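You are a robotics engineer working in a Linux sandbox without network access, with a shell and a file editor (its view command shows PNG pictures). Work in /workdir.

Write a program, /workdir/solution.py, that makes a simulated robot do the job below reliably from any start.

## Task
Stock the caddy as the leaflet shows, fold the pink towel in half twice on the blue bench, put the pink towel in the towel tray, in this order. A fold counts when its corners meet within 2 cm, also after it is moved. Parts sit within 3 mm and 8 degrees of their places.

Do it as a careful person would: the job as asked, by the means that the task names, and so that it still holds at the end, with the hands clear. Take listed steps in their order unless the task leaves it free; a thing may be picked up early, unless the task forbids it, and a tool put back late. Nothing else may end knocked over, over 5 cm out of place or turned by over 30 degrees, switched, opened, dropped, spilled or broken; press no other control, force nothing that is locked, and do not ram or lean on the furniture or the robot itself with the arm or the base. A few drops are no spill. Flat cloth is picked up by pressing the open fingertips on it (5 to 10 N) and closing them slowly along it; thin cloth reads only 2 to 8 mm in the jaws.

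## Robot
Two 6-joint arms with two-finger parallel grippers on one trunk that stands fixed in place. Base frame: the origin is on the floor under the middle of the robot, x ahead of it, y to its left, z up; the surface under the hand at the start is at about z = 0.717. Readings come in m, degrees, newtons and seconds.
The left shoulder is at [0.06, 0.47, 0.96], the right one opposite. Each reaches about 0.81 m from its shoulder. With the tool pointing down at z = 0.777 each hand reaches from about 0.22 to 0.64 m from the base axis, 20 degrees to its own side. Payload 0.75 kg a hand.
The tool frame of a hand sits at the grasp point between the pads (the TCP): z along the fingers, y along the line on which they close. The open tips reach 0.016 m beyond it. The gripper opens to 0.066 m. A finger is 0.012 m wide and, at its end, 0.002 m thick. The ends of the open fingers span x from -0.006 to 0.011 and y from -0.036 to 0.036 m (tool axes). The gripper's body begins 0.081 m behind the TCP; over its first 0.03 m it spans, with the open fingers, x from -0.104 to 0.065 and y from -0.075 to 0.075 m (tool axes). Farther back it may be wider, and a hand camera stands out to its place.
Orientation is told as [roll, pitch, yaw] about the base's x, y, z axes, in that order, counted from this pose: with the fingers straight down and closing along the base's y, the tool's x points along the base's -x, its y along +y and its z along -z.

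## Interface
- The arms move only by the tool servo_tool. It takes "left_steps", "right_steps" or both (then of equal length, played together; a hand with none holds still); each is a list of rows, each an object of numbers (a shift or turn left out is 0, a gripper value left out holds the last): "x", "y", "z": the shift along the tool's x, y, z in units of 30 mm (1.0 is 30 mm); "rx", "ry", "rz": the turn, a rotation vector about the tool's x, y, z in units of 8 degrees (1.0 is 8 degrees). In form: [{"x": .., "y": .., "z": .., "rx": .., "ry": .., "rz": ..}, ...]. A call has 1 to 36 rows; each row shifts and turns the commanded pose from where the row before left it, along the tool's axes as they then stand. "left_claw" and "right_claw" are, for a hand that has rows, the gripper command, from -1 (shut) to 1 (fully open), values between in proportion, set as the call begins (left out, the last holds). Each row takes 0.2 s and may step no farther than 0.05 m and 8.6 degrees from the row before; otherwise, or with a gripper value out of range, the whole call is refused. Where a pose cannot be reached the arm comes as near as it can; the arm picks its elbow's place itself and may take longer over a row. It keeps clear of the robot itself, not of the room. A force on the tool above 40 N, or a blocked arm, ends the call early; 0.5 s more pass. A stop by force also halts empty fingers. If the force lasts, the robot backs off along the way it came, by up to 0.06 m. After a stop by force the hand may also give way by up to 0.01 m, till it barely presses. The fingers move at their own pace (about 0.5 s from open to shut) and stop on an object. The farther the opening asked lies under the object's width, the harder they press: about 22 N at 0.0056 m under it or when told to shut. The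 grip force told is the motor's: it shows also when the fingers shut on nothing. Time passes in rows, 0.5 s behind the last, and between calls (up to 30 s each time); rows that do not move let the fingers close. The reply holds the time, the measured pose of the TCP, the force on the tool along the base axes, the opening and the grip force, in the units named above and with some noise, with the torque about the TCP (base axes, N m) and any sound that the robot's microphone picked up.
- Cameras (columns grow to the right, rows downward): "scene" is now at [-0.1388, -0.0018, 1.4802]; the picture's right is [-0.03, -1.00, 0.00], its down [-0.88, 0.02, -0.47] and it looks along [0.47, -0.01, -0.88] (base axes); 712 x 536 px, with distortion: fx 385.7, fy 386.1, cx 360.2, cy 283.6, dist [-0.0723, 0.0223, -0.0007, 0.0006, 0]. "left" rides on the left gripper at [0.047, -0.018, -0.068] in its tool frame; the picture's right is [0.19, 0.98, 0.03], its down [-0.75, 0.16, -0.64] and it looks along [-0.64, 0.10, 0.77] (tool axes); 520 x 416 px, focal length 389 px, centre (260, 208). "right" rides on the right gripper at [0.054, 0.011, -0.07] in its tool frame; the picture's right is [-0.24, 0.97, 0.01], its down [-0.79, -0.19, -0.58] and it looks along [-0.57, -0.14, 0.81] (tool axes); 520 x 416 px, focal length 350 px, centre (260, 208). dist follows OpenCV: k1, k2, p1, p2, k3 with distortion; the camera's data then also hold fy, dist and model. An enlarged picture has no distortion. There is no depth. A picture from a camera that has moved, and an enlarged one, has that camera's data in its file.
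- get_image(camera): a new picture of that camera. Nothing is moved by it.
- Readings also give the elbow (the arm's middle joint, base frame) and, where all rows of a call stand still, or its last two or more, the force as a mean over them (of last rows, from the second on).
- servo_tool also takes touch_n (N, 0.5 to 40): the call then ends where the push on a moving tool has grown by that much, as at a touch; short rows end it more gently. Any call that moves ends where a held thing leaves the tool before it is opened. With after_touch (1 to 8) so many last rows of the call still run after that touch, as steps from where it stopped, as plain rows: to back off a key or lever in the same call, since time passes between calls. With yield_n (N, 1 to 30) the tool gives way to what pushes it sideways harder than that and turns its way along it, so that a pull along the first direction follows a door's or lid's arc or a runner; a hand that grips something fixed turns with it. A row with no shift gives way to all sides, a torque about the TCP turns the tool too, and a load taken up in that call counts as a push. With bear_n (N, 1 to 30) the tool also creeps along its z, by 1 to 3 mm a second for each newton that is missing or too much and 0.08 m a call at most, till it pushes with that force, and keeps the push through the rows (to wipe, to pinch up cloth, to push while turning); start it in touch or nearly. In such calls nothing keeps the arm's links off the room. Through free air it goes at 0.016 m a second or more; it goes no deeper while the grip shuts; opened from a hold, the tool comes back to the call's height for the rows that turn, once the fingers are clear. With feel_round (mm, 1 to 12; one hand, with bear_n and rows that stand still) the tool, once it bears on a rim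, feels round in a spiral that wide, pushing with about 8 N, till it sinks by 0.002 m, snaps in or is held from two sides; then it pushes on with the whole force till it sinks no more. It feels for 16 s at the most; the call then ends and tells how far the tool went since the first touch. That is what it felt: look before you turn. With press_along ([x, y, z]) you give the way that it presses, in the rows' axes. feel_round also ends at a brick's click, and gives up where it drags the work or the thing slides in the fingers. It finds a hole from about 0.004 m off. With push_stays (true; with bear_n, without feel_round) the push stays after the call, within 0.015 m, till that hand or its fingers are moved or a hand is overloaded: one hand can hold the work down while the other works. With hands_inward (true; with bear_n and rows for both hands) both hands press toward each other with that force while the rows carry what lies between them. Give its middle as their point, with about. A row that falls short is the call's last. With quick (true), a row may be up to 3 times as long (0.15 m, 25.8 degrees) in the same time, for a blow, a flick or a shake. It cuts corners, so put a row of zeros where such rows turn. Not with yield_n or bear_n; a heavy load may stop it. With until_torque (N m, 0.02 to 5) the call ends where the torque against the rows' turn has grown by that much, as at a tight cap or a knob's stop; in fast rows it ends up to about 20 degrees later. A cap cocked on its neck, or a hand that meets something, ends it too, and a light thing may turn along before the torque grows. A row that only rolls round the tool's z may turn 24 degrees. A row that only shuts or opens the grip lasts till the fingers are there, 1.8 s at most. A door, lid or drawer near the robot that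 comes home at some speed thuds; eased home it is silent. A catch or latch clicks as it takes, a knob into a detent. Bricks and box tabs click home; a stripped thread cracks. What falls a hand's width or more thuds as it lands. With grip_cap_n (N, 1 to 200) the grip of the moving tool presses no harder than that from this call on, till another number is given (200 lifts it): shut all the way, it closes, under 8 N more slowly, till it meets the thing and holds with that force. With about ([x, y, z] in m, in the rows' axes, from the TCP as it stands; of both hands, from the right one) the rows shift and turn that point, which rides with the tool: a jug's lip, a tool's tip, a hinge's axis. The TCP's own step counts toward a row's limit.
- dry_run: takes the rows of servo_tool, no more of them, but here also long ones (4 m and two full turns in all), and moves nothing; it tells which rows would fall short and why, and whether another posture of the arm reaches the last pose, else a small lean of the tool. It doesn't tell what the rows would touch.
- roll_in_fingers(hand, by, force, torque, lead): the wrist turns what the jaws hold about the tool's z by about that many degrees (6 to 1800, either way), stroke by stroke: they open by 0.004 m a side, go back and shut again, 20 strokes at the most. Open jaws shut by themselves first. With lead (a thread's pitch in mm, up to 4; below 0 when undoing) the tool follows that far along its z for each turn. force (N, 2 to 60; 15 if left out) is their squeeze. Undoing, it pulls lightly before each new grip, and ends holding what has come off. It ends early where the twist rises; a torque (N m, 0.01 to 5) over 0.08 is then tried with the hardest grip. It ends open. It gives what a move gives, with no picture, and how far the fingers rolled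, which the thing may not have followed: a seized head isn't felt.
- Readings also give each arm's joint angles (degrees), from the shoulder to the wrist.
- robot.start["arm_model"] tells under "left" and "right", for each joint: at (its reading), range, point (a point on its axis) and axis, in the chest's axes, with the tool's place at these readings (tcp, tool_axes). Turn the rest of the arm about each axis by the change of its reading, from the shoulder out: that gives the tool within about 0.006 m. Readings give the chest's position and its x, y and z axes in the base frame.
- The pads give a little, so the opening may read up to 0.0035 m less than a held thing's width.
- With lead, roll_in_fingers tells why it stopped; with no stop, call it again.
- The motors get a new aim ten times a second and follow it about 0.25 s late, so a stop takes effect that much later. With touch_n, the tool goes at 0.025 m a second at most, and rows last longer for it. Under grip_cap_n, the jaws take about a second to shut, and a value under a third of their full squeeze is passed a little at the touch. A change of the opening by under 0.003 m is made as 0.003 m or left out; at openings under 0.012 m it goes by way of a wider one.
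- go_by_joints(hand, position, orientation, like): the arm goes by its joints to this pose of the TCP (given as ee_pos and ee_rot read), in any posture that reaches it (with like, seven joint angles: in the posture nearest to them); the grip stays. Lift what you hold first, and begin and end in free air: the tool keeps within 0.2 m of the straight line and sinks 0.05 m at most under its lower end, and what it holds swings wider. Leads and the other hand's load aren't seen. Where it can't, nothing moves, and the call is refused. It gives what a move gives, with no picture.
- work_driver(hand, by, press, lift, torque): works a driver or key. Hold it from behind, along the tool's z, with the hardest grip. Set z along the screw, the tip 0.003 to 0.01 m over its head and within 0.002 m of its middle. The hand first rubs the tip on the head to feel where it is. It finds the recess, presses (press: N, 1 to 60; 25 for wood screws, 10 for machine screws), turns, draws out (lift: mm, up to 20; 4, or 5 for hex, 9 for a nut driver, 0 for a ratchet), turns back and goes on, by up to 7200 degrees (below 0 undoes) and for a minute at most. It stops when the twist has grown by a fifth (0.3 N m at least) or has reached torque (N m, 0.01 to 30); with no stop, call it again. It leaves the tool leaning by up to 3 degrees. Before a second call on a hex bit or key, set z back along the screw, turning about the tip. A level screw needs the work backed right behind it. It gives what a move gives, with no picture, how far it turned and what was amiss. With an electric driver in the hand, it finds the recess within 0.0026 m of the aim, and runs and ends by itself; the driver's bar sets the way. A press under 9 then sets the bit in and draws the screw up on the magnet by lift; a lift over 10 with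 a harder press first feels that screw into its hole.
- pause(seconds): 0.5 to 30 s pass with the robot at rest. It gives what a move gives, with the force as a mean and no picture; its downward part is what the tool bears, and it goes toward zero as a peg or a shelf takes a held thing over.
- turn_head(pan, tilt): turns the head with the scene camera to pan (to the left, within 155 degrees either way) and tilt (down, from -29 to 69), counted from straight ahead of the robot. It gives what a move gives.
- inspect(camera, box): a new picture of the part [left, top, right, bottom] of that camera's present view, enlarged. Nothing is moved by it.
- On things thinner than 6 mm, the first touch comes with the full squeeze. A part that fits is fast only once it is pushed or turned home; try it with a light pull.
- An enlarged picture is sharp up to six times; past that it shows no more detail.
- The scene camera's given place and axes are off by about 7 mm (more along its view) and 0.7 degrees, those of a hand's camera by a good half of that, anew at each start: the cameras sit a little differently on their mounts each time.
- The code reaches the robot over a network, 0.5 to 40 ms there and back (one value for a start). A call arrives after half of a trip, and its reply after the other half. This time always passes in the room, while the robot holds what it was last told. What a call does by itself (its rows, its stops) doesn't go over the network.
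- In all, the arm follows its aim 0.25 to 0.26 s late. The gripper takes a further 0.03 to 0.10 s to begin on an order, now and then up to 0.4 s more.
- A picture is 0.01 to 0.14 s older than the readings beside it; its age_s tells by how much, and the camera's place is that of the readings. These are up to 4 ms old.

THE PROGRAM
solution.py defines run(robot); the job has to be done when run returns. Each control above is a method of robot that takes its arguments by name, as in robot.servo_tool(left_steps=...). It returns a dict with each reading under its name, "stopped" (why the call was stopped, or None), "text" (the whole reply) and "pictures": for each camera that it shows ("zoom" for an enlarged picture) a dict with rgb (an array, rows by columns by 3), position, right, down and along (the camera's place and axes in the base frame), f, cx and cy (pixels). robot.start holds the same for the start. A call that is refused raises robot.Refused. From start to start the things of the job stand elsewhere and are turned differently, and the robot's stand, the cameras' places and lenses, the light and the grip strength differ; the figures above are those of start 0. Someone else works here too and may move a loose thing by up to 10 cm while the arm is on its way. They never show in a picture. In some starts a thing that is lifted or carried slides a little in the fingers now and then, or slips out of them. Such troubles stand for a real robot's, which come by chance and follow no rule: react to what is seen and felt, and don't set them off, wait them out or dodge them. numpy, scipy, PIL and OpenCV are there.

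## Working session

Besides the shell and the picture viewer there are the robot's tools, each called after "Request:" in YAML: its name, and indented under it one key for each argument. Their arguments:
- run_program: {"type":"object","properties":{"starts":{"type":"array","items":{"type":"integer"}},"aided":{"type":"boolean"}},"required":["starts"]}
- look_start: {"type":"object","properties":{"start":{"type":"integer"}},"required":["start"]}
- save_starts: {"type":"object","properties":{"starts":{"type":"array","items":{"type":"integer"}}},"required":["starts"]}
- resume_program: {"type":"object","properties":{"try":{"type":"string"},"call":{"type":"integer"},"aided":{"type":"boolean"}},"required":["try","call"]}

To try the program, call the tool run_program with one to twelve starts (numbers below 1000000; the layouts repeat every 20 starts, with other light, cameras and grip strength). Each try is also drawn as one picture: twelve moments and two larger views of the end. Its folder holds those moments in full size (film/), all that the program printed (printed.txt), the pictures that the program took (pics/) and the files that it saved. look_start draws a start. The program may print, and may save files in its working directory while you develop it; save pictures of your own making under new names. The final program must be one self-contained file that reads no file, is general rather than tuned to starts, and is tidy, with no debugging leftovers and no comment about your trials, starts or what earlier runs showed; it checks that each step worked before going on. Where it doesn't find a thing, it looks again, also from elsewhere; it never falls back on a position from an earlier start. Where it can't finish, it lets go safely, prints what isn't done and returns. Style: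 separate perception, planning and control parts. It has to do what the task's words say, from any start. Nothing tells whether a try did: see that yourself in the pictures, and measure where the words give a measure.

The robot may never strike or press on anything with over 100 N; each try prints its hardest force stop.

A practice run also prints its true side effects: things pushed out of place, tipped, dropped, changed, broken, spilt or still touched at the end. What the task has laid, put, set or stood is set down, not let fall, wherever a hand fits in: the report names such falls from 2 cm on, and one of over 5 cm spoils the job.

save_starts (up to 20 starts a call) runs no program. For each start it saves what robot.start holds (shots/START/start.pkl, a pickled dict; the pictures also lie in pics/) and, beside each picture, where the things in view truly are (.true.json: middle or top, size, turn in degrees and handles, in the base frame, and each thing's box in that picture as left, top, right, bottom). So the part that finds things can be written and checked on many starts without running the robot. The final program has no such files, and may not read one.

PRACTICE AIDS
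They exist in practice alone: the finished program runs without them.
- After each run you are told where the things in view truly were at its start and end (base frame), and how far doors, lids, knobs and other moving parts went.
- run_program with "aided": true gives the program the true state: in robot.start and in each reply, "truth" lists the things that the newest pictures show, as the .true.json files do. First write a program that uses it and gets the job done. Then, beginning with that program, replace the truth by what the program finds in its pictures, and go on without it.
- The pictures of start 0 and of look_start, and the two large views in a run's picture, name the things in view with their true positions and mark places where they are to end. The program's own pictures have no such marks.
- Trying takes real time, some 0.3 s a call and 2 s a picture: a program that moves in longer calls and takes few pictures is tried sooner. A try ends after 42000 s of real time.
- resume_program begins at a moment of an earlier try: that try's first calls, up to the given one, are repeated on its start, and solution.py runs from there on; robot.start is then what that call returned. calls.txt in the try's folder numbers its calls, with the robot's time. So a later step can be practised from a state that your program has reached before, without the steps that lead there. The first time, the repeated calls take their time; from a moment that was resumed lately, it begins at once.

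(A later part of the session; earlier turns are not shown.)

```bash
cd /workdir && cat src/24_parts.py
```

```text
# ======================================================================
# Perception: the parts
# ======================================================================

# How far edges are sought in the rounds of a fit whose first guess is rough.
WIDE_SPANS = (0.005, 0.003, 0.002, 0.001)


@dataclass(eq=False)
class Part:
    """A part; its frame lies in the middle of its foot."""
    kind: Kind
    scale: float
    frame: np.ndarray
    seated: bool = False

    @property
    def foot(self):
        return self.frame[:3, 3]

    @property
    def size(self):
        across = 2 * (self.kind.radius + np.array(self.kind.core))
        return np.r_[across, self.kind.profile[-1][0]] * self.scale / 1000

    @property
    def height(self):
        return self.size[2]

    @property
    def middle(self):
        return apply(self.frame, UP * self.height / 2)

    @property
    def heart(self):
        """The point on its axis that the edges seen from above fix best."""
        return apply(self.frame, UP * 0.75 * self.height)

    @property
    def tilt(self):
        return float(np.arccos(np.clip(self.frame[2, 2], -1, 1)))

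    def width(self, hand):
        """The part's width along a hand's closing line."""
        return self.size[np.abs(hand[:3, 1] @ self.frame[:3, :3]).argmax()]

    def turned_to(self, rotation):
        """The part in this attitude, its middle where it is."""
        return self.at(pose(self.middle - rotation @ UP * self.height / 2, rotation))

    def resting_at(self, point):
        """The part with its middle over the point, and its lowest point level with it."""
        return self.at(shifted(self.frame, point - at_height(self.middle, self.hull()[:, 2].min())))

    def at(self, frame):
        return replace(self, frame=frame)

    def hoops(self):
        """Points round the part at each height of its profile, in its own frame."""
        core, outward = cross_section(self.kind.core)
        return np.array([core + radius * outward + height * UP
                         for height, radius, _ in self.kind.profile]) * self.scale / 1000

    def hull(self):
        return apply(self.frame, self.hoops()).reshape(-1, 3)

    def distance_to(self, points):
        """How far points are from the part's bounding prism; negative inside it."""
        local = apply(inverse(self.frame), points) * 1000 / self.scale
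        beside = np.linalg.norm(np.maximum(np.abs(local[..., :2]) - self.kind.core, 0), axis=-1)
        half = self.kind.profile[-1][0] / 2
        beyond = np.abs(local[..., 2] - half) - half
        return np.maximum(beside - self.kind.radius, beyond) * self.scale / 1000


@dataclass
class Fit:
    """A part as fitted to pictures: how many edge points were sought and how many agree."""
    part: Part
    agreeing: int
    sought: int

    @property
    def share(self):
        return self.agreeing / (self.sought + 15)


def without(things, thing):
    return [other for other in things if other is not thing]


@lru_cache(None)
def cross_section(half_sides):
    """Points round a core rectangle, or a core point, and the way outward from each."""
    if not any(half_sides):
        return np.zeros((60, 3)), circle(60)
    corners = np.array([[1, -1, 0], [1, 1, 0], [-1, 1, 0], [-1, -1, 0]]) * [*half_sides, 0]
    core, angles = [], []
    for side in range(4):
        end = corners[(side + 1) % 4]
        core += [*np.linspace(corners[side], end, 8 if side % 2 else 14), end, end, end]
        angles += [side] * (8 if side % 2 else 14) + [side + 0.25, side + 0.5, side + 0.75]
    return np.array(core), np.array([heading(a * np.pi / 2) for a in angles])


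@lru_cache(None)
def paint_axis(colour):
    """The direction in RGB along which a colour stands out."""
    if colour == "white":
        return unit(np.ones(3))
    pure = cv2.cvtColor(np.float32([[[HUES[colour][0], 1, 1]]]), cv2.COLOR_HSV2RGB)[0, 0]
    return unit(pure - pure.mean())


def likeness(hsv, colour):
    """From zero to one: how much a pixel looks like a part of this colour."""
    if colour == "white":
        return np.clip((0.3 - hsv[..., 1]) / 0.1, 0, 1) * np.clip(hsv[..., 2] / 0.15 - 1, 0, 1)
    least = 0.4 if colour == "blue" else 0.2
    return (hue_match(hsv, HUES[colour][0], 1.2 * HUES[colour][1])
            * np.clip((hsv[..., 1] - least) / 0.2, 0, 1) * (hsv[..., 2] > 0.08))


def expected_edges(part, view):
    """Points and tangents (part frame) where the part's colour would end, seen from this view."""
    hoops = part.hoops()
    outward = cross_section(part.kind.core)[1]
    around = np.cross(UP, outward)
    eye = apply(inverse(part.frame), view.camera[:3, 3])
    normals = [-UP + 0 * outward, *np.cross(around, np.diff(hoops, axis=0)), UP + 0 * outward]
    faces = [((eye - hoop) * normal).sum(1) > 0 for hoop, normal in zip([*hoops, hoops[-1]], normals)]
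    shows = [look for _, _, look in part.kind.profile] + [PAINT]
    painted = [face & (look == PAINT) for face, look in zip(faces, shows)]
    points, tangents = [], []
    for level, hoop in enumerate(hoops):
        ends = painted[level] != painted[level + 1]
        points.append(hoop[ends])
        tangents.append(around[ends])
        if level and shows[level] == PAINT:
            for n in np.flatnonzero(faces[level] != np.roll(faces[level], 1)):
                rise = hoop[n] - hoops[level - 1, n]
                count = int(rise[2] / 0.0025)
                points.append(hoop[n] - rise * (np.arange(count)[:, None] + 0.5) / max(count, 1))
                tangents.append(np.tile(unit(rise), (count, 1)))
    return np.concatenate(points), np.concatenate(tangents)


def sketch(part, view, others):
    """What each pixel should show: the part's paint, something else, or nothing certain."""
    drawing = np.full(view.clear.shape, LABEL, np.uint8)
    hoops = apply(part.frame, part.hoops())
    eye = view.camera[:3, 3]
    levels = sorted(range(1, len(hoops)),
                    key=lambda n: -np.linalg.norm(hoops[n - 1:n + 1].mean((0, 1)) - eye))
    nearer = [o for o in others if flat_distance(o.middle, eye) < flat_distance(part.middle, eye)]
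    for other in others:
        view.paint(drawing, other.hull(), GLASS)
    if part.seated:
        core, outward = cross_section(part.kind.core)
        ring = (core + (part.kind.radius + 6) * outward) / 1000 + UP * HOLE_DEPTH
        view.paint(drawing, apply(part.frame, ring * part.scale), GLASS)
    for level in levels:
        view.paint(drawing, hoops[level - 1:level + 1].reshape(-1, 3), part.kind.profile[level][2])
    for other in nearer:
        view.paint(drawing, other.hull(), GLASS)
    drawing[view.clear == 0] = GLASS
    return drawing


def pick(image, pixels):
    """The nearest pixels of an image; outside it, those of its border."""
    u, v = np.moveaxis(np.round(np.clip(pixels, 0, np.subtract(image.shape[1::-1], 1))), -1, 0)
    return image[v.astype(int), u.astype(int)]


def visible_edges(part, view, others):
    """The expected edges that nothing hides, with normals that point away from the paint."""
    points, tangents = expected_edges(part, view)
    pixels, normals = view.across(apply(part.frame, points), tangents @ part.frame[:3, :3].T)
    drawing = sketch(part, view, others)
    behind, ahead = pick(drawing, pixels - 3 * normals), pick(drawing, pixels + 3 * normals)
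    normals = np.where((ahead == PAINT)[:, None], -normals, normals)
    seen = (behind + ahead == PAINT + LABEL) & (points[:, 2] >= part.seated * HOLE_DEPTH * part.scale)
    edges = [(points[seen], pixels[seen], normals[seen])]
    if part.kind.bore and apply(inverse(part.frame), view.camera[:3, 3])[2] > part.height:
        points = circle(60) * part.kind.bore * part.scale / 1000 + UP * part.height
        pixels, normals = view.across(apply(part.frame, points),
                                      np.cross(circle(60), UP) @ part.frame[:3, :3].T)
        seen = (pick(drawing, pixels + 3 * normals) == PAINT) & (pick(drawing, pixels) == PAINT)
        edges.append((points[seen], pixels[seen], normals[seen]))
    return [np.concatenate(column) for column in zip(*edges)]


def trace_part(part, view, others, span):
    """Edge points (part frame) found within span metres, their pixels and normals, and how
    many were looked for."""
    points, pixels, normals = visible_edges(part, view, others)
    if not len(points):
        return points, pixels, normals, 0
    reach = 1.5 + span * view.focal / np.linalg.norm(part.foot - view.camera[:3, 3])
    steps = np.arange(-reach - 6, reach + 3, 0.5)
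    rgb = sample(view.rgb, pixels[:, None] + normals[:, None] * steps[:, None])
    slope = -ndimage.gaussian_filter1d(rgb, 2, axis=1, order=1)
    fading = slope @ paint_axis(part.kind.colour)
    change = np.linalg.norm(slope, axis=2) + 1e-6
    strength = np.hypot(fading, 0.6 * change) * np.clip(0.3 + 5 * fading / change, 0, 1)
    alike = likeness(to_hsv(rgb), part.kind.colour)
    inside = np.roll(ndimage.maximum_filter1d(alike, 11, axis=1), 7, axis=1)
    at = (strength * inside * np.exp(-0.5 * (steps / reach) ** 2))[:, 12:-6].argmax(1) + 12
    rows = np.arange(len(at))
    good = ((strength[rows, at] > 1.0) & (inside[rows, at] > 0.3)
            & (strength[rows, at] >= np.maximum(strength[rows, at - 2], strength[rows, at + 2])))
    pixels = pixels + normals * (steps[0] + 0.5 * summit(strength, at))[:, None]
    return points[good], pixels[good], normals[good], len(points)


def fit_part(part, views, freedom, others=(), spans=(0.005, 0.002, 0.001), axes=np.eye(3)):
    """Moves a part onto its edges; freedom is the likely shift and turn along the axes (part frame)."""
    freedom, start, z = np.asarray(freedom, float), part.frame, np.zeros(6)
    middle = pose(UP * part.height * 0.75, axes)

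    def frame_for(z):
        return start @ middle @ twist(z * freedom) @ inverse(middle)

    for span in spans:
        traces = [trace_part(part, view, others, span) for view in views]

        def misses(z):
            return np.concatenate([
                ((view.project(apply(frame_for(z), points)) - pixels) * normals).sum(1)
                / (0.3 + 0.15 * span * view.focal / np.linalg.norm(start[:3, 3] - view.camera[:3, 3]))
                for view, (points, pixels, normals, _) in zip(views, traces)])

        z = least_squares(lambda z: np.r_[softened(misses(z), 1.5), 3 * z], z, xtol=1e-3, ftol=1e-4).x
        part = part.at(frame_for(z))
    return Fit(part, int(np.sum(np.abs(misses(z)) < 2.5)), sum(trace[3] for trace in traces))


def standing_freedom(kind):
    return [0.01, 0.01, 0.001, 0, 0, 0.3 if any(kind.core) else 0]


def fallen_freedom(kind):
    return np.array([0.01, 0.01, 0.01, 0.3, 0.3, 0.3 if any(kind.core) else 0])


def centred(held):
    """A part (tool frame) as the shut jaws have squared it between them."""
    axes, across = held.frame[:3, :3], held.frame[1, :3]
    most = np.abs(across).argmax()
    pressed = unit(axes @ (across * (np.eye(3)[most] if any(held.kind.core) or most == 2 else [1, 1, 0])))
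    held = held.turned_to(turn(np.cross(pressed, [0, 1, 0])) @ axes)
    return held.at(shifted(held.frame, [0, -held.middle[1], 0]))


def fit_held_part(held, view, others):
    """Where a part sits in the fingers now (tool frame); it may have slid or swung in them."""
    freedom = [0.003, 0.0005, 0.004, 0.03, 0.04, 0.02]
    view, others = view.into_jaws(), [other for other in others if other.kind is held.kind]
    best, best_merit = held, 0.3
    for ahead, swing, down in product((0, 0.006, -0.006), (0, 0.2, -0.2), (0, 0.005, 0.01)):
        slid = pose(TIP + [ahead, 0, down], turn([0, swing, 0])) @ pose(-TIP)
        for spans in ((0.0015, 0.001, 0.001), (0.004, 0.002, 0.001, 0.001)):
            fit = fit_part(held.at(view.tool @ slid @ held.frame), [view], freedom, others, spans,
                           held.frame[:3, :3].T)
            now = held.at(inverse(view.tool) @ fit.part.frame)
            merit = fit.share - 12 * np.linalg.norm(now.foot - held.foot)
            if merit > best_merit:
                best, best_merit = now, merit
        if best_merit > 0.55:
            break
    KEEP.setdefault('held',[]).append((len(_SPY[0].calls) if _SPY else 0,held.kind.colour,held.seated,held.frame,best.frame,[(o.kind.colour,o.frame,o.seated) for o in others]))
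    note("in hand", round(best_merit, 2), "heart", (best.heart - held.heart) * 1e3, "foot", (best.foot - held.foot) * 1e3, "tilt", np.degrees((view.tool @ best.frame)[:2, 2]))
    return best


def mark_strength(part, views):
    """How strongly the views show the part's mark where it belongs."""
    if not part.kind.mark:
        return 0.0
    heights, tint = part.kind.mark
    strengths = []
    for view in views:
        face = np.sign(apply(inverse(part.frame), view.camera[:3, 3])[0]) * any(part.kind.core)
        points = np.array([[[face * (part.kind.core[0] + part.kind.radius), y * part.kind.core[1], z]
                            for y in np.linspace(-0.7, 0.7, 20)] for z in np.linspace(*heights, 8)])
        colours = sample(view.rgb, view.project(apply(part.frame, points * part.scale / 1000)))
        strengths.append((colours @ tint).mean())
    return np.mean(strengths)


def fit_either_way(part, views, others, origin):
    """Fits a fallen part both ways round. If they look alike, its foot is the end nearer to the
    place where it came down."""
    ways = [part]
    if part.tilt > np.radians(75):
        ways.append(part.turned_to(part.frame[:3, :3] @ np.diag([1.0, -1, -1])))
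    fits = [fit_part(way, views, fallen_freedom(part.kind), others, WIDE_SPANS)
            for way in sorted(ways, key=lambda way: flat_distance(way.foot, origin))]
    note("ways", [(f.agreeing, f.sought, mm(f.part.foot), round(np.degrees(f.part.tilt)), round(mark_strength(f.part, views), 1)) for f in fits])
    return max(fits, key=lambda fit: fit.agreeing - 0.5 * fit.sought + 6 * mark_strength(fit.part, views)
               + (3 if part.kind.bore else 10) * (fit is fits[0]))


def seat_evidence(views, caddy, hole, others):
    """From zero to one: how well the views show this hole's part seated in it."""
    part = caddy.part_in(hole)
    fit = fit_part(part, views, [0.003, 0.003, 0.002, 0, 0, 0.05 * any(part.kind.core)], others, (0.003, 0.001))
    off = fit.part.foot - part.foot
    note("seat", hole[0], fit.agreeing, fit.sought, off * 1e3)
    return fit.agreeing / (fit.sought + 5) * (np.abs(off).max() < 0.004)


def track_caddy(view, caddy, seated, others):
    """The caddy, moved a little onto the rings in this view; None if it is no longer there."""
    free = cv2.erode(view.beside([*seated, *others]), np.ones((15, 15), np.uint8))
    rings = np.array([[x, y, 0] + radius * circle(40) for _, x, y, radius in RINGS])
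    sought = np.sum(sample(free, view.project(caddy.point(rings))) > 0.99)
    points, pixels, normals = trace_rings(view, inverse(caddy.frame) @ view.camera, caddy.scale, 4)
    seen = pick(free, pixels) > 0

    def frame_for(z):
        return caddy.frame @ pose([0.002 * z[0], 0.002 * z[1], 0], turn(UP * 0.003 * z[2]))

    def misses(z):
        return ((view.project(apply(frame_for(z), points)) - pixels) * normals).sum(1)[seen]

    z = least_squares(lambda z: np.r_[softened(misses(z), 1.5), 4 * z], np.zeros(3)).x
    on_rings = np.sum(np.abs(misses(z)) < 2)
    fits = [fit_part(part, [view], [0.002, 0.002, 0, 0, 0, 0], [*without(seated, part), *others], (0.002,))
            for part in seated]
    agreeing, sought = on_rings + sum(f.agreeing for f in fits), sought + sum(f.sought for f in fits)
    note("caddy", on_rings, agreeing, sought, z * [2, 2, .17])
    if agreeing < 0.35 * (sought - 20):
        return None
    return Caddy(frame_for(z), caddy.scale) if on_rings >= 30 else caddy


class Search:
    """Seeks parts of one kind in several views, apart from the parts that are known."""
    CELL = 0.003

    def __init__(self, kind, views, caddy, known):
        self.model = Part(kind, caddy.scale, np.eye(4))
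        self.views, self.caddy, self.known = views, caddy, known
        self.free = [view.beside(known) for view in views]
        # A clear edge of the paint is a step of about one in these.
        self.paints = [np.maximum(cv2.blur(view.rgb.min(2), (3, 3)), 85) / 35 if kind.colour == "white"
                       else np.float32(2.5 * likeness(view.hsv, kind.colour) * view.hsv[..., 1])
                       for view in views]

    def spots(self, count):
        """The places where the views agree best on a blob of the paint."""
        grids = np.array([plane_grid(self.caddy.frame @ pose([-0.1, -0.06, z]), 0.26, 0.23, self.CELL)
                          for z in np.arange(-0.015, 0.06, 0.012)])
        scores, blur = [], 0.3 * self.model.size[:2].mean() / self.CELL
        for grid in grids:
            pixels = [view.project(grid) for view in self.views]
            seen, paint = (ndimage.gaussian_filter(sum(map(sample, images, pixels)), blur)
                           for images in (self.free, map(np.multiply, self.free, self.paints)))
            (xx, xy), (_, yy) = map(np.gradient, np.gradient(paint / (seen + 1e-6)))
            scores.append((-(xx + yy) / 2 - np.hypot((xx - yy) / 2, xy)) * np.clip(seen - 0.7, 0, 2))
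        return [grids[p] for p in peaks(np.array(scores), (13, 9, 9), 0.002, count)]

    def placed(self, attitude, spot, levels):
        """How clearly, and where near the spot, a part in this attitude rests on one of the levels."""
        part = self.model.turned_to(attitude).resting_at(at_height(spot, levels[0]))
        shifts = np.array([plane_grid(pose(UP * (level - levels[0])), 0.028, 0.028, 0.0035)
                           for level in levels]).reshape(-1, 3)
        steps, counts = np.zeros(len(shifts)), 30.0
        for view, free, paint in zip(self.views, self.free, self.paints):
            _, pixels, normals = (column[::2] for column in visible_edges(part, view, []))
            if len(pixels):
                pixels = pixels + (view.project(part.middle + shifts) - view.project(part.middle))[:, None]
                out = normals * 0.003 * view.focal / np.linalg.norm(part.middle - view.camera[:3, 3])
                seen = sample(free, pixels + out)
                step = np.clip(sample(paint, pixels - out) - sample(paint, pixels + out), -0.5, 1.0)
                steps, counts = steps + (seen * step).sum(1), counts + seen.sum(1)
        best = np.argmax(steps / counts)
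        return (steps / counts)[best], part.at(shifted(part.frame, shifts[best]))

    def best_fits(self, attitudes, spot, levels, freedom, count):
        guesses = sorted((self.placed(attitude, spot, levels) for attitude in attitudes), key=lambda g: -g[0])
        return [fit_part(part, self.views, freedom, self.known, WIDE_SPANS)
                for score, part in guesses[:count] if score > 0.12]

    def standing(self):
        """Fits of parts that stand on the board."""
        kind = self.model.kind
        return [fit for spot in self.spots(kind.count + 4)
                for fit in self.best_fits(upright_attitudes(kind), spot, [self.caddy.board_height],
                                          standing_freedom(kind), 2)]

    def fallen(self):
        """Fits of parts that stand, lean or lie on the bench, the board or the caddy."""
        kind, fits = self.model.kind, []
        levels = self.caddy.board_height + np.arange(-1, 4) * BOARD_THICKNESS * self.caddy.scale
        for spot in self.spots(kind.count + 2):
            fits += self.best_fits(fallen_attitudes(kind), spot, levels, fallen_freedom(kind), 5)
            for level in levels:
                fits += self.best_fits(upright_attitudes(kind), spot, [level], fallen_freedom(kind) / 4, 1)
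        return fits


def upright_attitudes(kind):
    return [turn(UP * yaw) for yaw in np.radians(np.arange(0, 180 if any(kind.core) else 1, 15))]


def fallen_attitudes(kind):
    angles = [(0, tilt, yaw) for tilt, step in ((25, 45), (55, 30), (90, 15)) for yaw in range(0, 360, step)]
    if any(kind.core):
        angles += [(90, 0, yaw) for yaw in range(0, 180, 15)]
    return list(Rotation.from_euler("xyz", angles, degrees=True).as_matrix())


def find_parts(views, caddy, wanted, known=()):
    """The wanted parts (a kind may be listed twice), as far as the views show them."""
    parts = []
    kinds = sorted(set(wanted), key=lambda kind: (kind.colour == "white", -kind.profile[-1][0]))
    for (seek, least), kind in product(((Search.standing, 0.55), (Search.fallen, 0.5)), kinds):
        missing = wanted.count(kind) - [part.kind for part in parts].count(kind)
        if not missing:
            continue
        fits = sorted(seek(Search(kind, views, caddy, [*known, *parts])), key=lambda fit: -fit.share)
        note('  cand', seek.__name__, kind.name, [(f.agreeing, f.sought, round(np.degrees(f.part.tilt))) for f in fits[:5]])
        for fit in fits:
            if (missing and fit.share > least and fit.agreeing > 70
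                    and all(other.distance_to(fit.part.middle) > 0.004 for other in [*known, *parts])):
                parts.append(fit.part)
                missing -= 1
    return parts
```

```bash
cd /workdir && cat src/30_plan.py src/40_control.py
```

```text
# ======================================================================
# Planning: where to look from
# ======================================================================

def viewpoint(body, target, distance, yaw, lean, roll=0.0):
    """The hand pose (angles in degrees) whose camera sees the target between the fingertips."""
    rotation = hand_rotation(*np.radians([yaw, lean])) @ turn([np.radians(roll), 0.0, 0.0])
    eye = body.mount()[:3, 3]
    return pose(target - rotation @ (eye + distance * unit(TIP - eye)), rotation)


def within_reach(body, T):
    """The pose, or the nearest to it on the way to an easy one that the arm does reach."""
    shoulder = body.chain.shoulder
    outward = bearing(T[:3, 3] - shoulder)
    easy = pose([*(shoulder + 0.35 * heading(outward))[:2], min(T[2, 3], shoulder[2] + 0.05)],
                hand_rotation(outward))
    for share in np.linspace(0, 1, 21):
        if body.reaches(between(T, easy, share), 0.03):
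            return between(T, easy, share)
    return easy


def drawn_back(T):
    """A pose from which the camera has in view what lies under the fingers at this one."""
    return shifted(T, -0.035 * heading(yaw_of(T)))


def parking_pose(body):
    """High beside the own shoulder, clear of the work and of the other arm."""
    shoulder = body.chain.shoulder
    return pose(shoulder + [0.25, 0.06 * np.sign(shoulder[1]), 0.06], hand_rotation(0.0))


# ======================================================================
# Planning: how to take a part and how to set it in
# ======================================================================

# The gap between a finger and the part before the grip and after it.
TAKING_PLAY, RELEASE_PLAY = 0.006, 0.003
AMPLE_ROOM = 0.012
WIDEST_GRIP = 0.056
# A part that leans by less than this is handled as a standing one.
UPRIGHT = np.radians(14)
CARRY_CLEARANCE = 0.012


@dataclass
class Transfer:
    """The hand's pose where it takes a part, and the frame in which the part is to end."""
    take: np.ndarray = None
    goal: np.ndarray = None
    merit: float = -1.0


def hand_points(body, opening):
    """Points on the fingers' edges, on the gripper's body and round the camera, in the tool frame."""
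    def box(low, high):
        return np.array(list(product(*np.linspace(low, high, 4).T[:2], (low[2], high[2]))))

    points = [box(*corners) for corners in GRIPPER_BOXES]
    points.append(apply(body.mount(), box((-0.023, -0.023, -0.025), (0.023, 0.023, 0.004))))
    for side in (-1, 1):
        sections = finger_corners(opening, side).reshape(-1, 2, 2, 3)
        across = np.linspace(sections[:, 0], sections[:, 1], 4, axis=1)
        points += [np.linspace(a, b, n) for a, b, n in zip(across, across[1:], (11, 3, 2))]
    return np.concatenate([p.reshape(-1, 3) for p in points])


def opening_for(part, hand, play):
    return min(part.width(hand) + 2 * play, FULL_OPENING)


def hand_on(part, yaw, lean):
    """The hand's pose with its fingertips on a part's sides."""
    point = apply(part.frame, UP * part.kind.grip_height * part.scale / 1000)
    if part.tilt > np.radians(70):
        point = part.middle + (point - part.middle) @ heading(yaw) * heading(yaw) / 2 - 0.003 * UP
    return tips_at(point, yaw, lean)


def grips(part):
    """Lists of hand poses; all poses of a list leave the part sitting alike in the fingers."""
    axes = part.frame[:3, :3].T
    if part.tilt < UPRIGHT:
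        groups = ([bearing(axis) + np.array([0, np.pi]) for axis in axes[:2]] if any(part.kind.core)
                  else [np.radians(np.arange(-150, 151, 10))])
        return [[hand_on(part, yaw, lean) for yaw in yaws]
                for yaws, lean in product(groups, np.radians([0, 8, 16, 24, 32]))]
    if not any(part.kind.core):
        axes = [UP, unit(np.cross(UP, axes[2])), axes[2]]
    return [[hand_on(part, bearing(axis) + quarter, lean)]
            for axis, width in zip(axes, part.size) if abs(axis[2]) < 0.35 and width < WIDEST_GRIP
            for quarter, lean in product((np.pi / 2, -np.pi / 2), np.radians([-45, -35, -18, 0, 18, 35, 45]))]


def roomiest(body, hands, opening, things):
    """The merits and numbers of the hand poses in reach, first those that leave the things most room."""
    spares = np.array([body.chain.spare_reach(hand) for hand in hands])
    twists = np.abs([yaw_of(hand) - bearing(hand[:3, 3] - body.chain.shoulder) for hand in hands])
    shape = hand_points(body, opening)
    points = np.array([apply(hand, shape) for hand in hands])
    low = points[..., 2] < max(thing.hull()[:, 2].max() for thing in things) + AMPLE_ROOM
    room = np.full(low.shape, AMPLE_ROOM)
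    room[low] = np.min([thing.distance_to(points[low]) for thing in things], 0)
    merits = np.minimum(room.min(1), AMPLE_ROOM) - 0.002 * twists - 0.15 * np.maximum(0.055 - spares, 0)
    return [(merits[n], n) for n in np.argsort(-merits) if spares[n] > 0.032 and twists[n] < 2.3]


def takes(body, part, things):
    """For each way of holding a part the merit and pose of the best grip, the best first."""
    found = []
    for hands in grips(part):
        for merit, n in roomiest(body, hands, opening_for(part, hands[0], TAKING_PLAY), things):
            if body.passes(plumb(hands[n]), hands[n]):
                found.append((merit - 0.006 * np.arccos(-hands[n][2, 2] * 0.9999), hands[n]))
                break
    return sorted(found, key=lambda take: -take[0])


def plan_transfer(body, part, goals, things):
    """The best way to bring a part into any of these frames."""
    best = Transfer()
    for taking, take in takes(body, part, things):
        puts = [goal @ inverse(part.frame) @ take for goal in goals]
        if taking < best.merit - 0.002 or puts[0][2, 2] > -np.cos(np.radians(59)):
            continue
        for putting, n in roomiest(body, puts, opening_for(part, take, RELEASE_PLAY), things)[:20]:
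            merit = 0.8 * min(taking, putting) + 0.2 * max(taking, putting)
            if merit > best.merit and body.passes(take, puts[n]):
                best = Transfer(take, goals[n], merit)
    return best


def spun(frame, about, count):
    """The frame, turned in so many equal steps about the vertical through a point."""
    return [pose(about, turn(UP * 2 * np.pi * n / count)) @ pose(-about) @ frame for n in range(count)]


def plan_seating(body, part, caddy, hole, others):
    seat = caddy.seat(hole)
    return plan_transfer(body, part, spun(seat, seat[:3, 3], 2 if any(part.kind.core) else 36), [caddy, *others])


def free_spots(part, caddy, others, count):
    """Places on the board that are far from the other parts and near to this one."""
    spots = caddy.point(plane_grid(pose([-0.17, 0, -CADDY_SIZE[2]]), 0.06, 0.08, 0.02)).reshape(-1, 3)
    room = np.min([np.full(len(spots), 0.06)]
                  + [other.distance_to(spots + 0.01 * UP) for other in others], 0)
    return spots[np.argsort(0.08 * np.linalg.norm(spots - part.middle, axis=1) - room)[:count]]


def plan_standing(body, part, caddy, others):
    """How to stand a part up on a free place of the board."""
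    goals = [goal for spot in free_spots(part, caddy, others, 6) for goal in spun(pose(spot), spot, 18)]
    return plan_transfer(body, part, goals, [caddy, *others])


def plan_righting(body, part, caddy, others):
    """How to stand a fallen part up or, where it lies too ill for that, to lay it better."""
    best = plan_standing(body, part, caddy, others)
    if best.merit > -0.002:
        return best
    for spot in free_spots(part, caddy, others, 3):
        for goal in spun(part.resting_at(spot).frame, spot, 8):
            if all(other.distance_to(part.at(goal).hull()).min() > 0.006 for other in others):
                first = plan_transfer(body, part, [goal], [caddy, *others])
                merit = min(first.merit, plan_standing(body, part.at(goal), caddy, others).merit - 0.002)
                if merit > best.merit:
                    best = replace(first, merit=merit)
    return best


def plan_step(body, caddy, holes, loose, seated):
    """Of one step of the leaflet, the part and hole to do first: (merit, part, hole)."""
    choices = [(-np.inf if holes else AMPLE_ROOM, None, None)]
    for hole, part in product(holes, loose):
        if part.kind.colour == hole[0]:
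            rest = without(loose, part)
            now = plan_seating(body, part, caddy, hole, rest + seated).merit
            later = plan_step(body, caddy, without(holes, hole), rest, seated + [caddy.part_in(hole)])[0]
            way = flat_distance(part.foot, caddy.part_in(hole).foot)
            choices.append((min(now, max(later, -1.0)) + 0.01 * now - 0.003 * way * len(holes), part, hole))
    return max(choices, key=lambda choice: choice[0])


# ======================================================================
# Planning: a low way for a carried part, so that it would not fall far
# ======================================================================

class Terrain:
    """The heights of the board, the caddy and the parts, each widened by a margin."""
    CELL = 0.002

    def __init__(self, caddy, parts):
        self.middle = caddy.frame[:2, 3]
        heights = np.full((600, 600), caddy.board_height, np.float32)
        for hull in sorted((thing.hull() for thing in (caddy, *parts)), key=lambda hull: hull[:, 2].max()):
            cv2.fillConvexPoly(heights, cv2.convexHull(np.int32(self.cells(hull).round())), hull[:, 2].max())
        self.heights = cv2.dilate(heights, cv2.getStructuringElement(cv2.MORPH_ELLIPSE, (7, 7)))

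    def cells(self, points):
        return (points[..., :2] - self.middle) / self.CELL + 300

    def lift(self, points):
        """By how much each cloud of points has to be raised to rest on the terrain."""
        return (pick(self.heights, self.cells(points)) - points[..., 2]).max(-1)


def cheapest_route(cost, start, end):
    """The cells along the cheapest way through a grid."""
    steps = [step for step in product((-1, 0, 1), repeat=2) if any(step)]
    cost = np.pad(cost, (0, 1), constant_values=np.inf)
    total = np.full(cost.shape, np.inf)
    total[end] = 0.0
    for _, step in product(range(len(cost)), steps):
        total = np.minimum(total, np.roll(total, step, (0, 1)) + cost * np.hypot(*step))
    route = [start]
    while route[-1] != end:
        route.append(min((tuple(np.add(route[-1], step)) for step in steps), key=total.__getitem__))
    return tuple(np.transpose(route))


def carry_way(body, held, start, end, caddy, others):
    """Hand poses from over the start to over the end that keep a held part just clear of all things."""
    terrain = Terrain(caddy, others)
    shape = np.vstack([hand_points(body, held.width(np.eye(4)))[1::2], held.hull()[::3], held.foot])
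    a, b = apply(start, held.middle), apply(end, held.middle)

    def rotations(shares):
        return np.array([between(start, end, share)[:3, :3] for share in shares])

    def clouds(turns):
        return (shape - held.middle) @ turns.transpose(0, 2, 1)

    local = plane_grid(pose([-0.11, -0.04, 0]), 0.2, 0.2, 0.006)
    grid = caddy.point(local)
    behind, ahead = (np.linalg.norm((grid - point)[..., :2], axis=-1) for point in (a, b))
    stage = np.round(8 * behind / (behind + ahead + 1e-6)).astype(int)
    rise = terrain.lift(grid[..., None, :] + clouds(rotations(np.linspace(0, 1, 9)))[stage])
    off_board = (np.abs(local[..., 1]) > CADDY_SIZE[1] / 2 - 0.02) | (local[..., 0] < 0.02 - BOARD_FRONT)
    cost = 1 + ((rise - rise.min()) / 0.01) ** 2 + 8 * off_board
    route = cheapest_route(cost + ndimage.gaussian_filter(cost, 1.0),
                           *(np.unravel_index(d.argmin(), d.shape) for d in (behind, ahead)))
    places = np.vstack([a, ndimage.gaussian_filter1d(grid[route], 1.0, axis=0, mode="nearest")[1:-1], b])
    shares = np.linspace(0, 1, max(len(places) // 2, 10))
    places = np.transpose([np.interp(shares, np.linspace(0, 1, len(places)), p) for p in places.T])
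    turns = rotations(shares)
    heights = places[:, 2] + terrain.lift(places[:, None] + clouds(turns)) + CARRY_CLEARANCE
    return [pose(at_height(place, height) - rotation @ held.middle, rotation)
            for place, height, rotation in zip(places, ndimage.maximum_filter1d(heights, 3), turns)]
# ======================================================================
# Control
# ======================================================================

# Friction: a joint trails its command by its play, which grows with each metre that the arm
# is stretched out; so does the shoulder's droop.
PLAY = np.radians([0.25, 0.2, 0.4, 0.15, 0.15, 0.15])
PLAY_PER_METRE = np.radians([0.0, 1.0, 0.0, 0.0, 0.0, 0.0])
DROOP_PER_METRE = np.radians([0.0, -1.2, 0.0, 0.0, 0.0, 0.0])
# The share of a joint's miss that is added to its later commands.
LEARNING = np.array([0.6, 0.7, 0.7, 0.4, 0.4, 0.4])
# Newton metres that a joint gives for each radian by which its command leads it.
STIFFNESS = np.array([43.0, 265.0, 227.0, 10.0, 37.0, 10.0])
MOST_ROWS = 36


class Arm:
    """One arm. Poses given to it and by it are true ones, as far as it is calibrated."""

    def __init__(self, rig, side):
        self.rig, self.side = rig, side
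        start = rig.robot.start
        chest = pose(start["chest position"],
                     Rotation.from_matrix(np.array(start["chest axes"]).T).as_matrix())
        self.body = Body(Chain(start["arm_model"][side], chest),
                         inverse(self.reading()) @ told_camera(start["pictures"][side]))
        self.command = self.reading()
        self.bias = np.zeros(6)
        self.balance = np.ones(3)

    def read(self, name):
        return self.rig.state[f"{self.side}_{name}"]

    def reading(self):
        rotation = Rotation.from_euler("xyz", self.read("ee_rot"), degrees=True).as_matrix()
        return pose(self.read("ee_pos"), rotation @ FINGERS_DOWN)

    def joints(self):
        chain = self.body.chain
        return chain.solve(self.reading(), np.radians(self.read("joint angles"))[chain.used])

    def where(self):
        return self.body.tool(self.joints())

    def opening(self):
        return self.read("finger_gap")

    def view_of(self, picture):
        return View(picture, self.body, self.joints(), self.opening(), self.balance)

    def look(self):
        return self.view_of(self.rig.robot.get_image(camera=self.side)["pictures"][self.side])

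    def friction(self, T):
        """Each joint's play with the hand at this pose, and the middle of that play."""
        stretch = flat_distance(T[:3, 3], self.body.chain.shoulder)
        return PLAY + PLAY_PER_METRE * stretch, self.bias + DROOP_PER_METRE * stretch

    def give(self, joints):
        """How far the joints' commands lead them for each newton with which the tips push down."""
        tool, J = self.body.chain.forward(joints + self.body.errors[:6], jacobian=True)
        return J.T @ np.r_[-UP, np.cross(tool[:3, :3] @ TIP, -UP)] / STIFFNESS

    def commands_for(self, path, push=0.0):
        """Commanded poses that take the hand along a path, leading each joint by its play and
        by what it takes to push down with so many newtons."""
        q = self.joints()
        lead = self.body.chain.solve(self.command, q) - q - self.friction(self.command)[1]
        commands = []
        for T in path:
            before, q = q, self.body.joints_for(T, q)
            play, middle = self.friction(T)
            lead = np.clip(np.clip(lead, -play, play) + 5 * (q - before), -play, play)
            commands.append(self.body.chain.forward(q + middle + lead + push * self.give(q)))
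        return commands

    def harder(self, newtons):
        """The command with which the tips push down by so many newtons more."""
        q = self.joints()
        return self.body.chain.forward(self.body.chain.solve(self.command, q) + newtons * self.give(q))

    def learn(self, target):
        q = self.joints()
        miss = np.clip(self.body.joints_for(target, q) - q, -0.012, 0.012)
        self.bias = self.bias + LEARNING * miss

    def move(self, *stops, **options):
        """Goes through the stops in straight lines; False if the move was cut short."""
        return self.rig.move({self: stops}, **options)

    def grip(self, opening, rest=2, **options):
        return self.rig.grip([self], opening, rest, **options)

    def miss(self, target, point):
        """How far a point of the tool is beside its target, and how far above it."""
        error = apply(self.where(), point) - apply(target, point)
        return float(np.hypot(*error[:2])), float(error[2])

    def press(self, target, point):
        """Goes gently down to a target that may be blocked; how far above it the hand stays."""
        self.move(target, speed=0.03, free=False)
        short = self.miss(target, point)[1]
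        self.learn(shifted(target, UP * short))
        return short

    def lower(self, target, heights):
        """Comes down over a target in stages, each of which corrects the one before."""
        return all(self.move(shifted(target, UP * height), speed=0.03 + 1.5 * (height - heights[-1]))
                   for height in heights)


def rows_for(A, B, speed):
    swing = 4 * np.linalg.norm(rotvec(A[:3, :3].T @ between(A, B, 0.25)[:3, :3]))
    return max(np.linalg.norm(B[:3, 3] - A[:3, 3]) / (0.2 * speed), swing / np.radians(6.5), 1)


def trace_paths(ways, speed):
    """For each list of stops the poses, one for each row, along straight lines through them."""
    legs = [list(zip(stops, stops[1:])) for stops in ways]
    counts = np.ceil(np.max([[rows_for(A, B, speed) for A, B in way] for way in legs], 0)).astype(int)
    return [[between(A, B, (k + 1) / rows) for (A, B), rows in zip(way, counts) for k in range(rows)]
            for way in legs]


def row_between(A, B):
    step = inverse(A) @ B
    values = np.r_[step[:3, 3] / 0.03, np.degrees(rotvec(step[:3, :3])) / 8]
    return dict(zip(("x", "y", "z", "rx", "ry", "rz"), map(float, values)))


def rows_needed(A, B):
    step = inverse(A) @ B
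    return int(max(np.linalg.norm(step[:3, 3]) / 0.048,
                   np.linalg.norm(rotvec(step[:3, :3])) / np.radians(8.3))) + 1


class Rig:
    """The robot with both arms and its newest readings."""

    def __init__(self, robot):
        self.robot, self.state = robot, robot.start
        self.left, self.right = Arm(self, "left"), Arm(self, "right")

    def move(self, stops, speed=0.17, rest=1, opening=None, pushes=None, free=True, **options):
        """Takes each arm through its stops, all in the same time; False if that was cut short."""
        arms = list(stops)
        paths = trace_paths([[arm.where(), *stops[arm]] for arm in arms], speed)
        whole = self.play({arm: arm.commands_for(path + path[-1:] * rest, pushes[arm] if pushes else 0.0)
                           for arm, path in zip(arms, paths)}, opening, **options)
        if whole and free and not pushes:
            for arm in arms:
                arm.learn(stops[arm][-1])
        return whole

    def grip(self, arms, opening, rest=2, **options):
        return self.play({arm: [arm.command] * rest for arm in arms}, opening, **options)

    def play(self, commands, opening, **options):
        """Plays equally long lists of commanded poses; False if that was cut short."""
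        arms = list(commands)
        steps, last = [], [arm.command for arm in arms]
        for poses in zip(*commands.values()):
            count = max(rows_needed(A, B) for A, B in zip(last, poses))
            steps += [[between(A, B, (k + 1) / count) for A, B in zip(last, poses)]
                      for k in range(count)]
            last = poses
        return all(self._call(arms, steps[first:first + MOST_ROWS], opening, options)
                   for first in range(0, len(steps), MOST_ROWS))

    def _call(self, arms, steps, opening, options):
        call = dict(options)
        for arm, poses in zip(arms, zip(*steps)):
            call[f"{arm.side}_steps"] = [row_between(A, B)
                                         for A, B in zip((arm.command, *poses), poses)]
            if opening is not None:
                call[f"{arm.side}_claw"] = float(2 * np.clip(opening / FULL_OPENING, 0, 1) - 1)
        try:
            self.state = self.robot.servo_tool(**call)
        except self.robot.Refused as refusal:
            raise Failure(f"a move was refused: {refusal}") from refusal
        whole = not self.state["stopped"] and "out of reach" not in self.state["text"]
        for arm, last in zip(arms, steps[-1]):
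            arm.command = last
            if not whole:
                arm.command, arm.bias = arm.reading(), np.zeros(6)
        return whole
```

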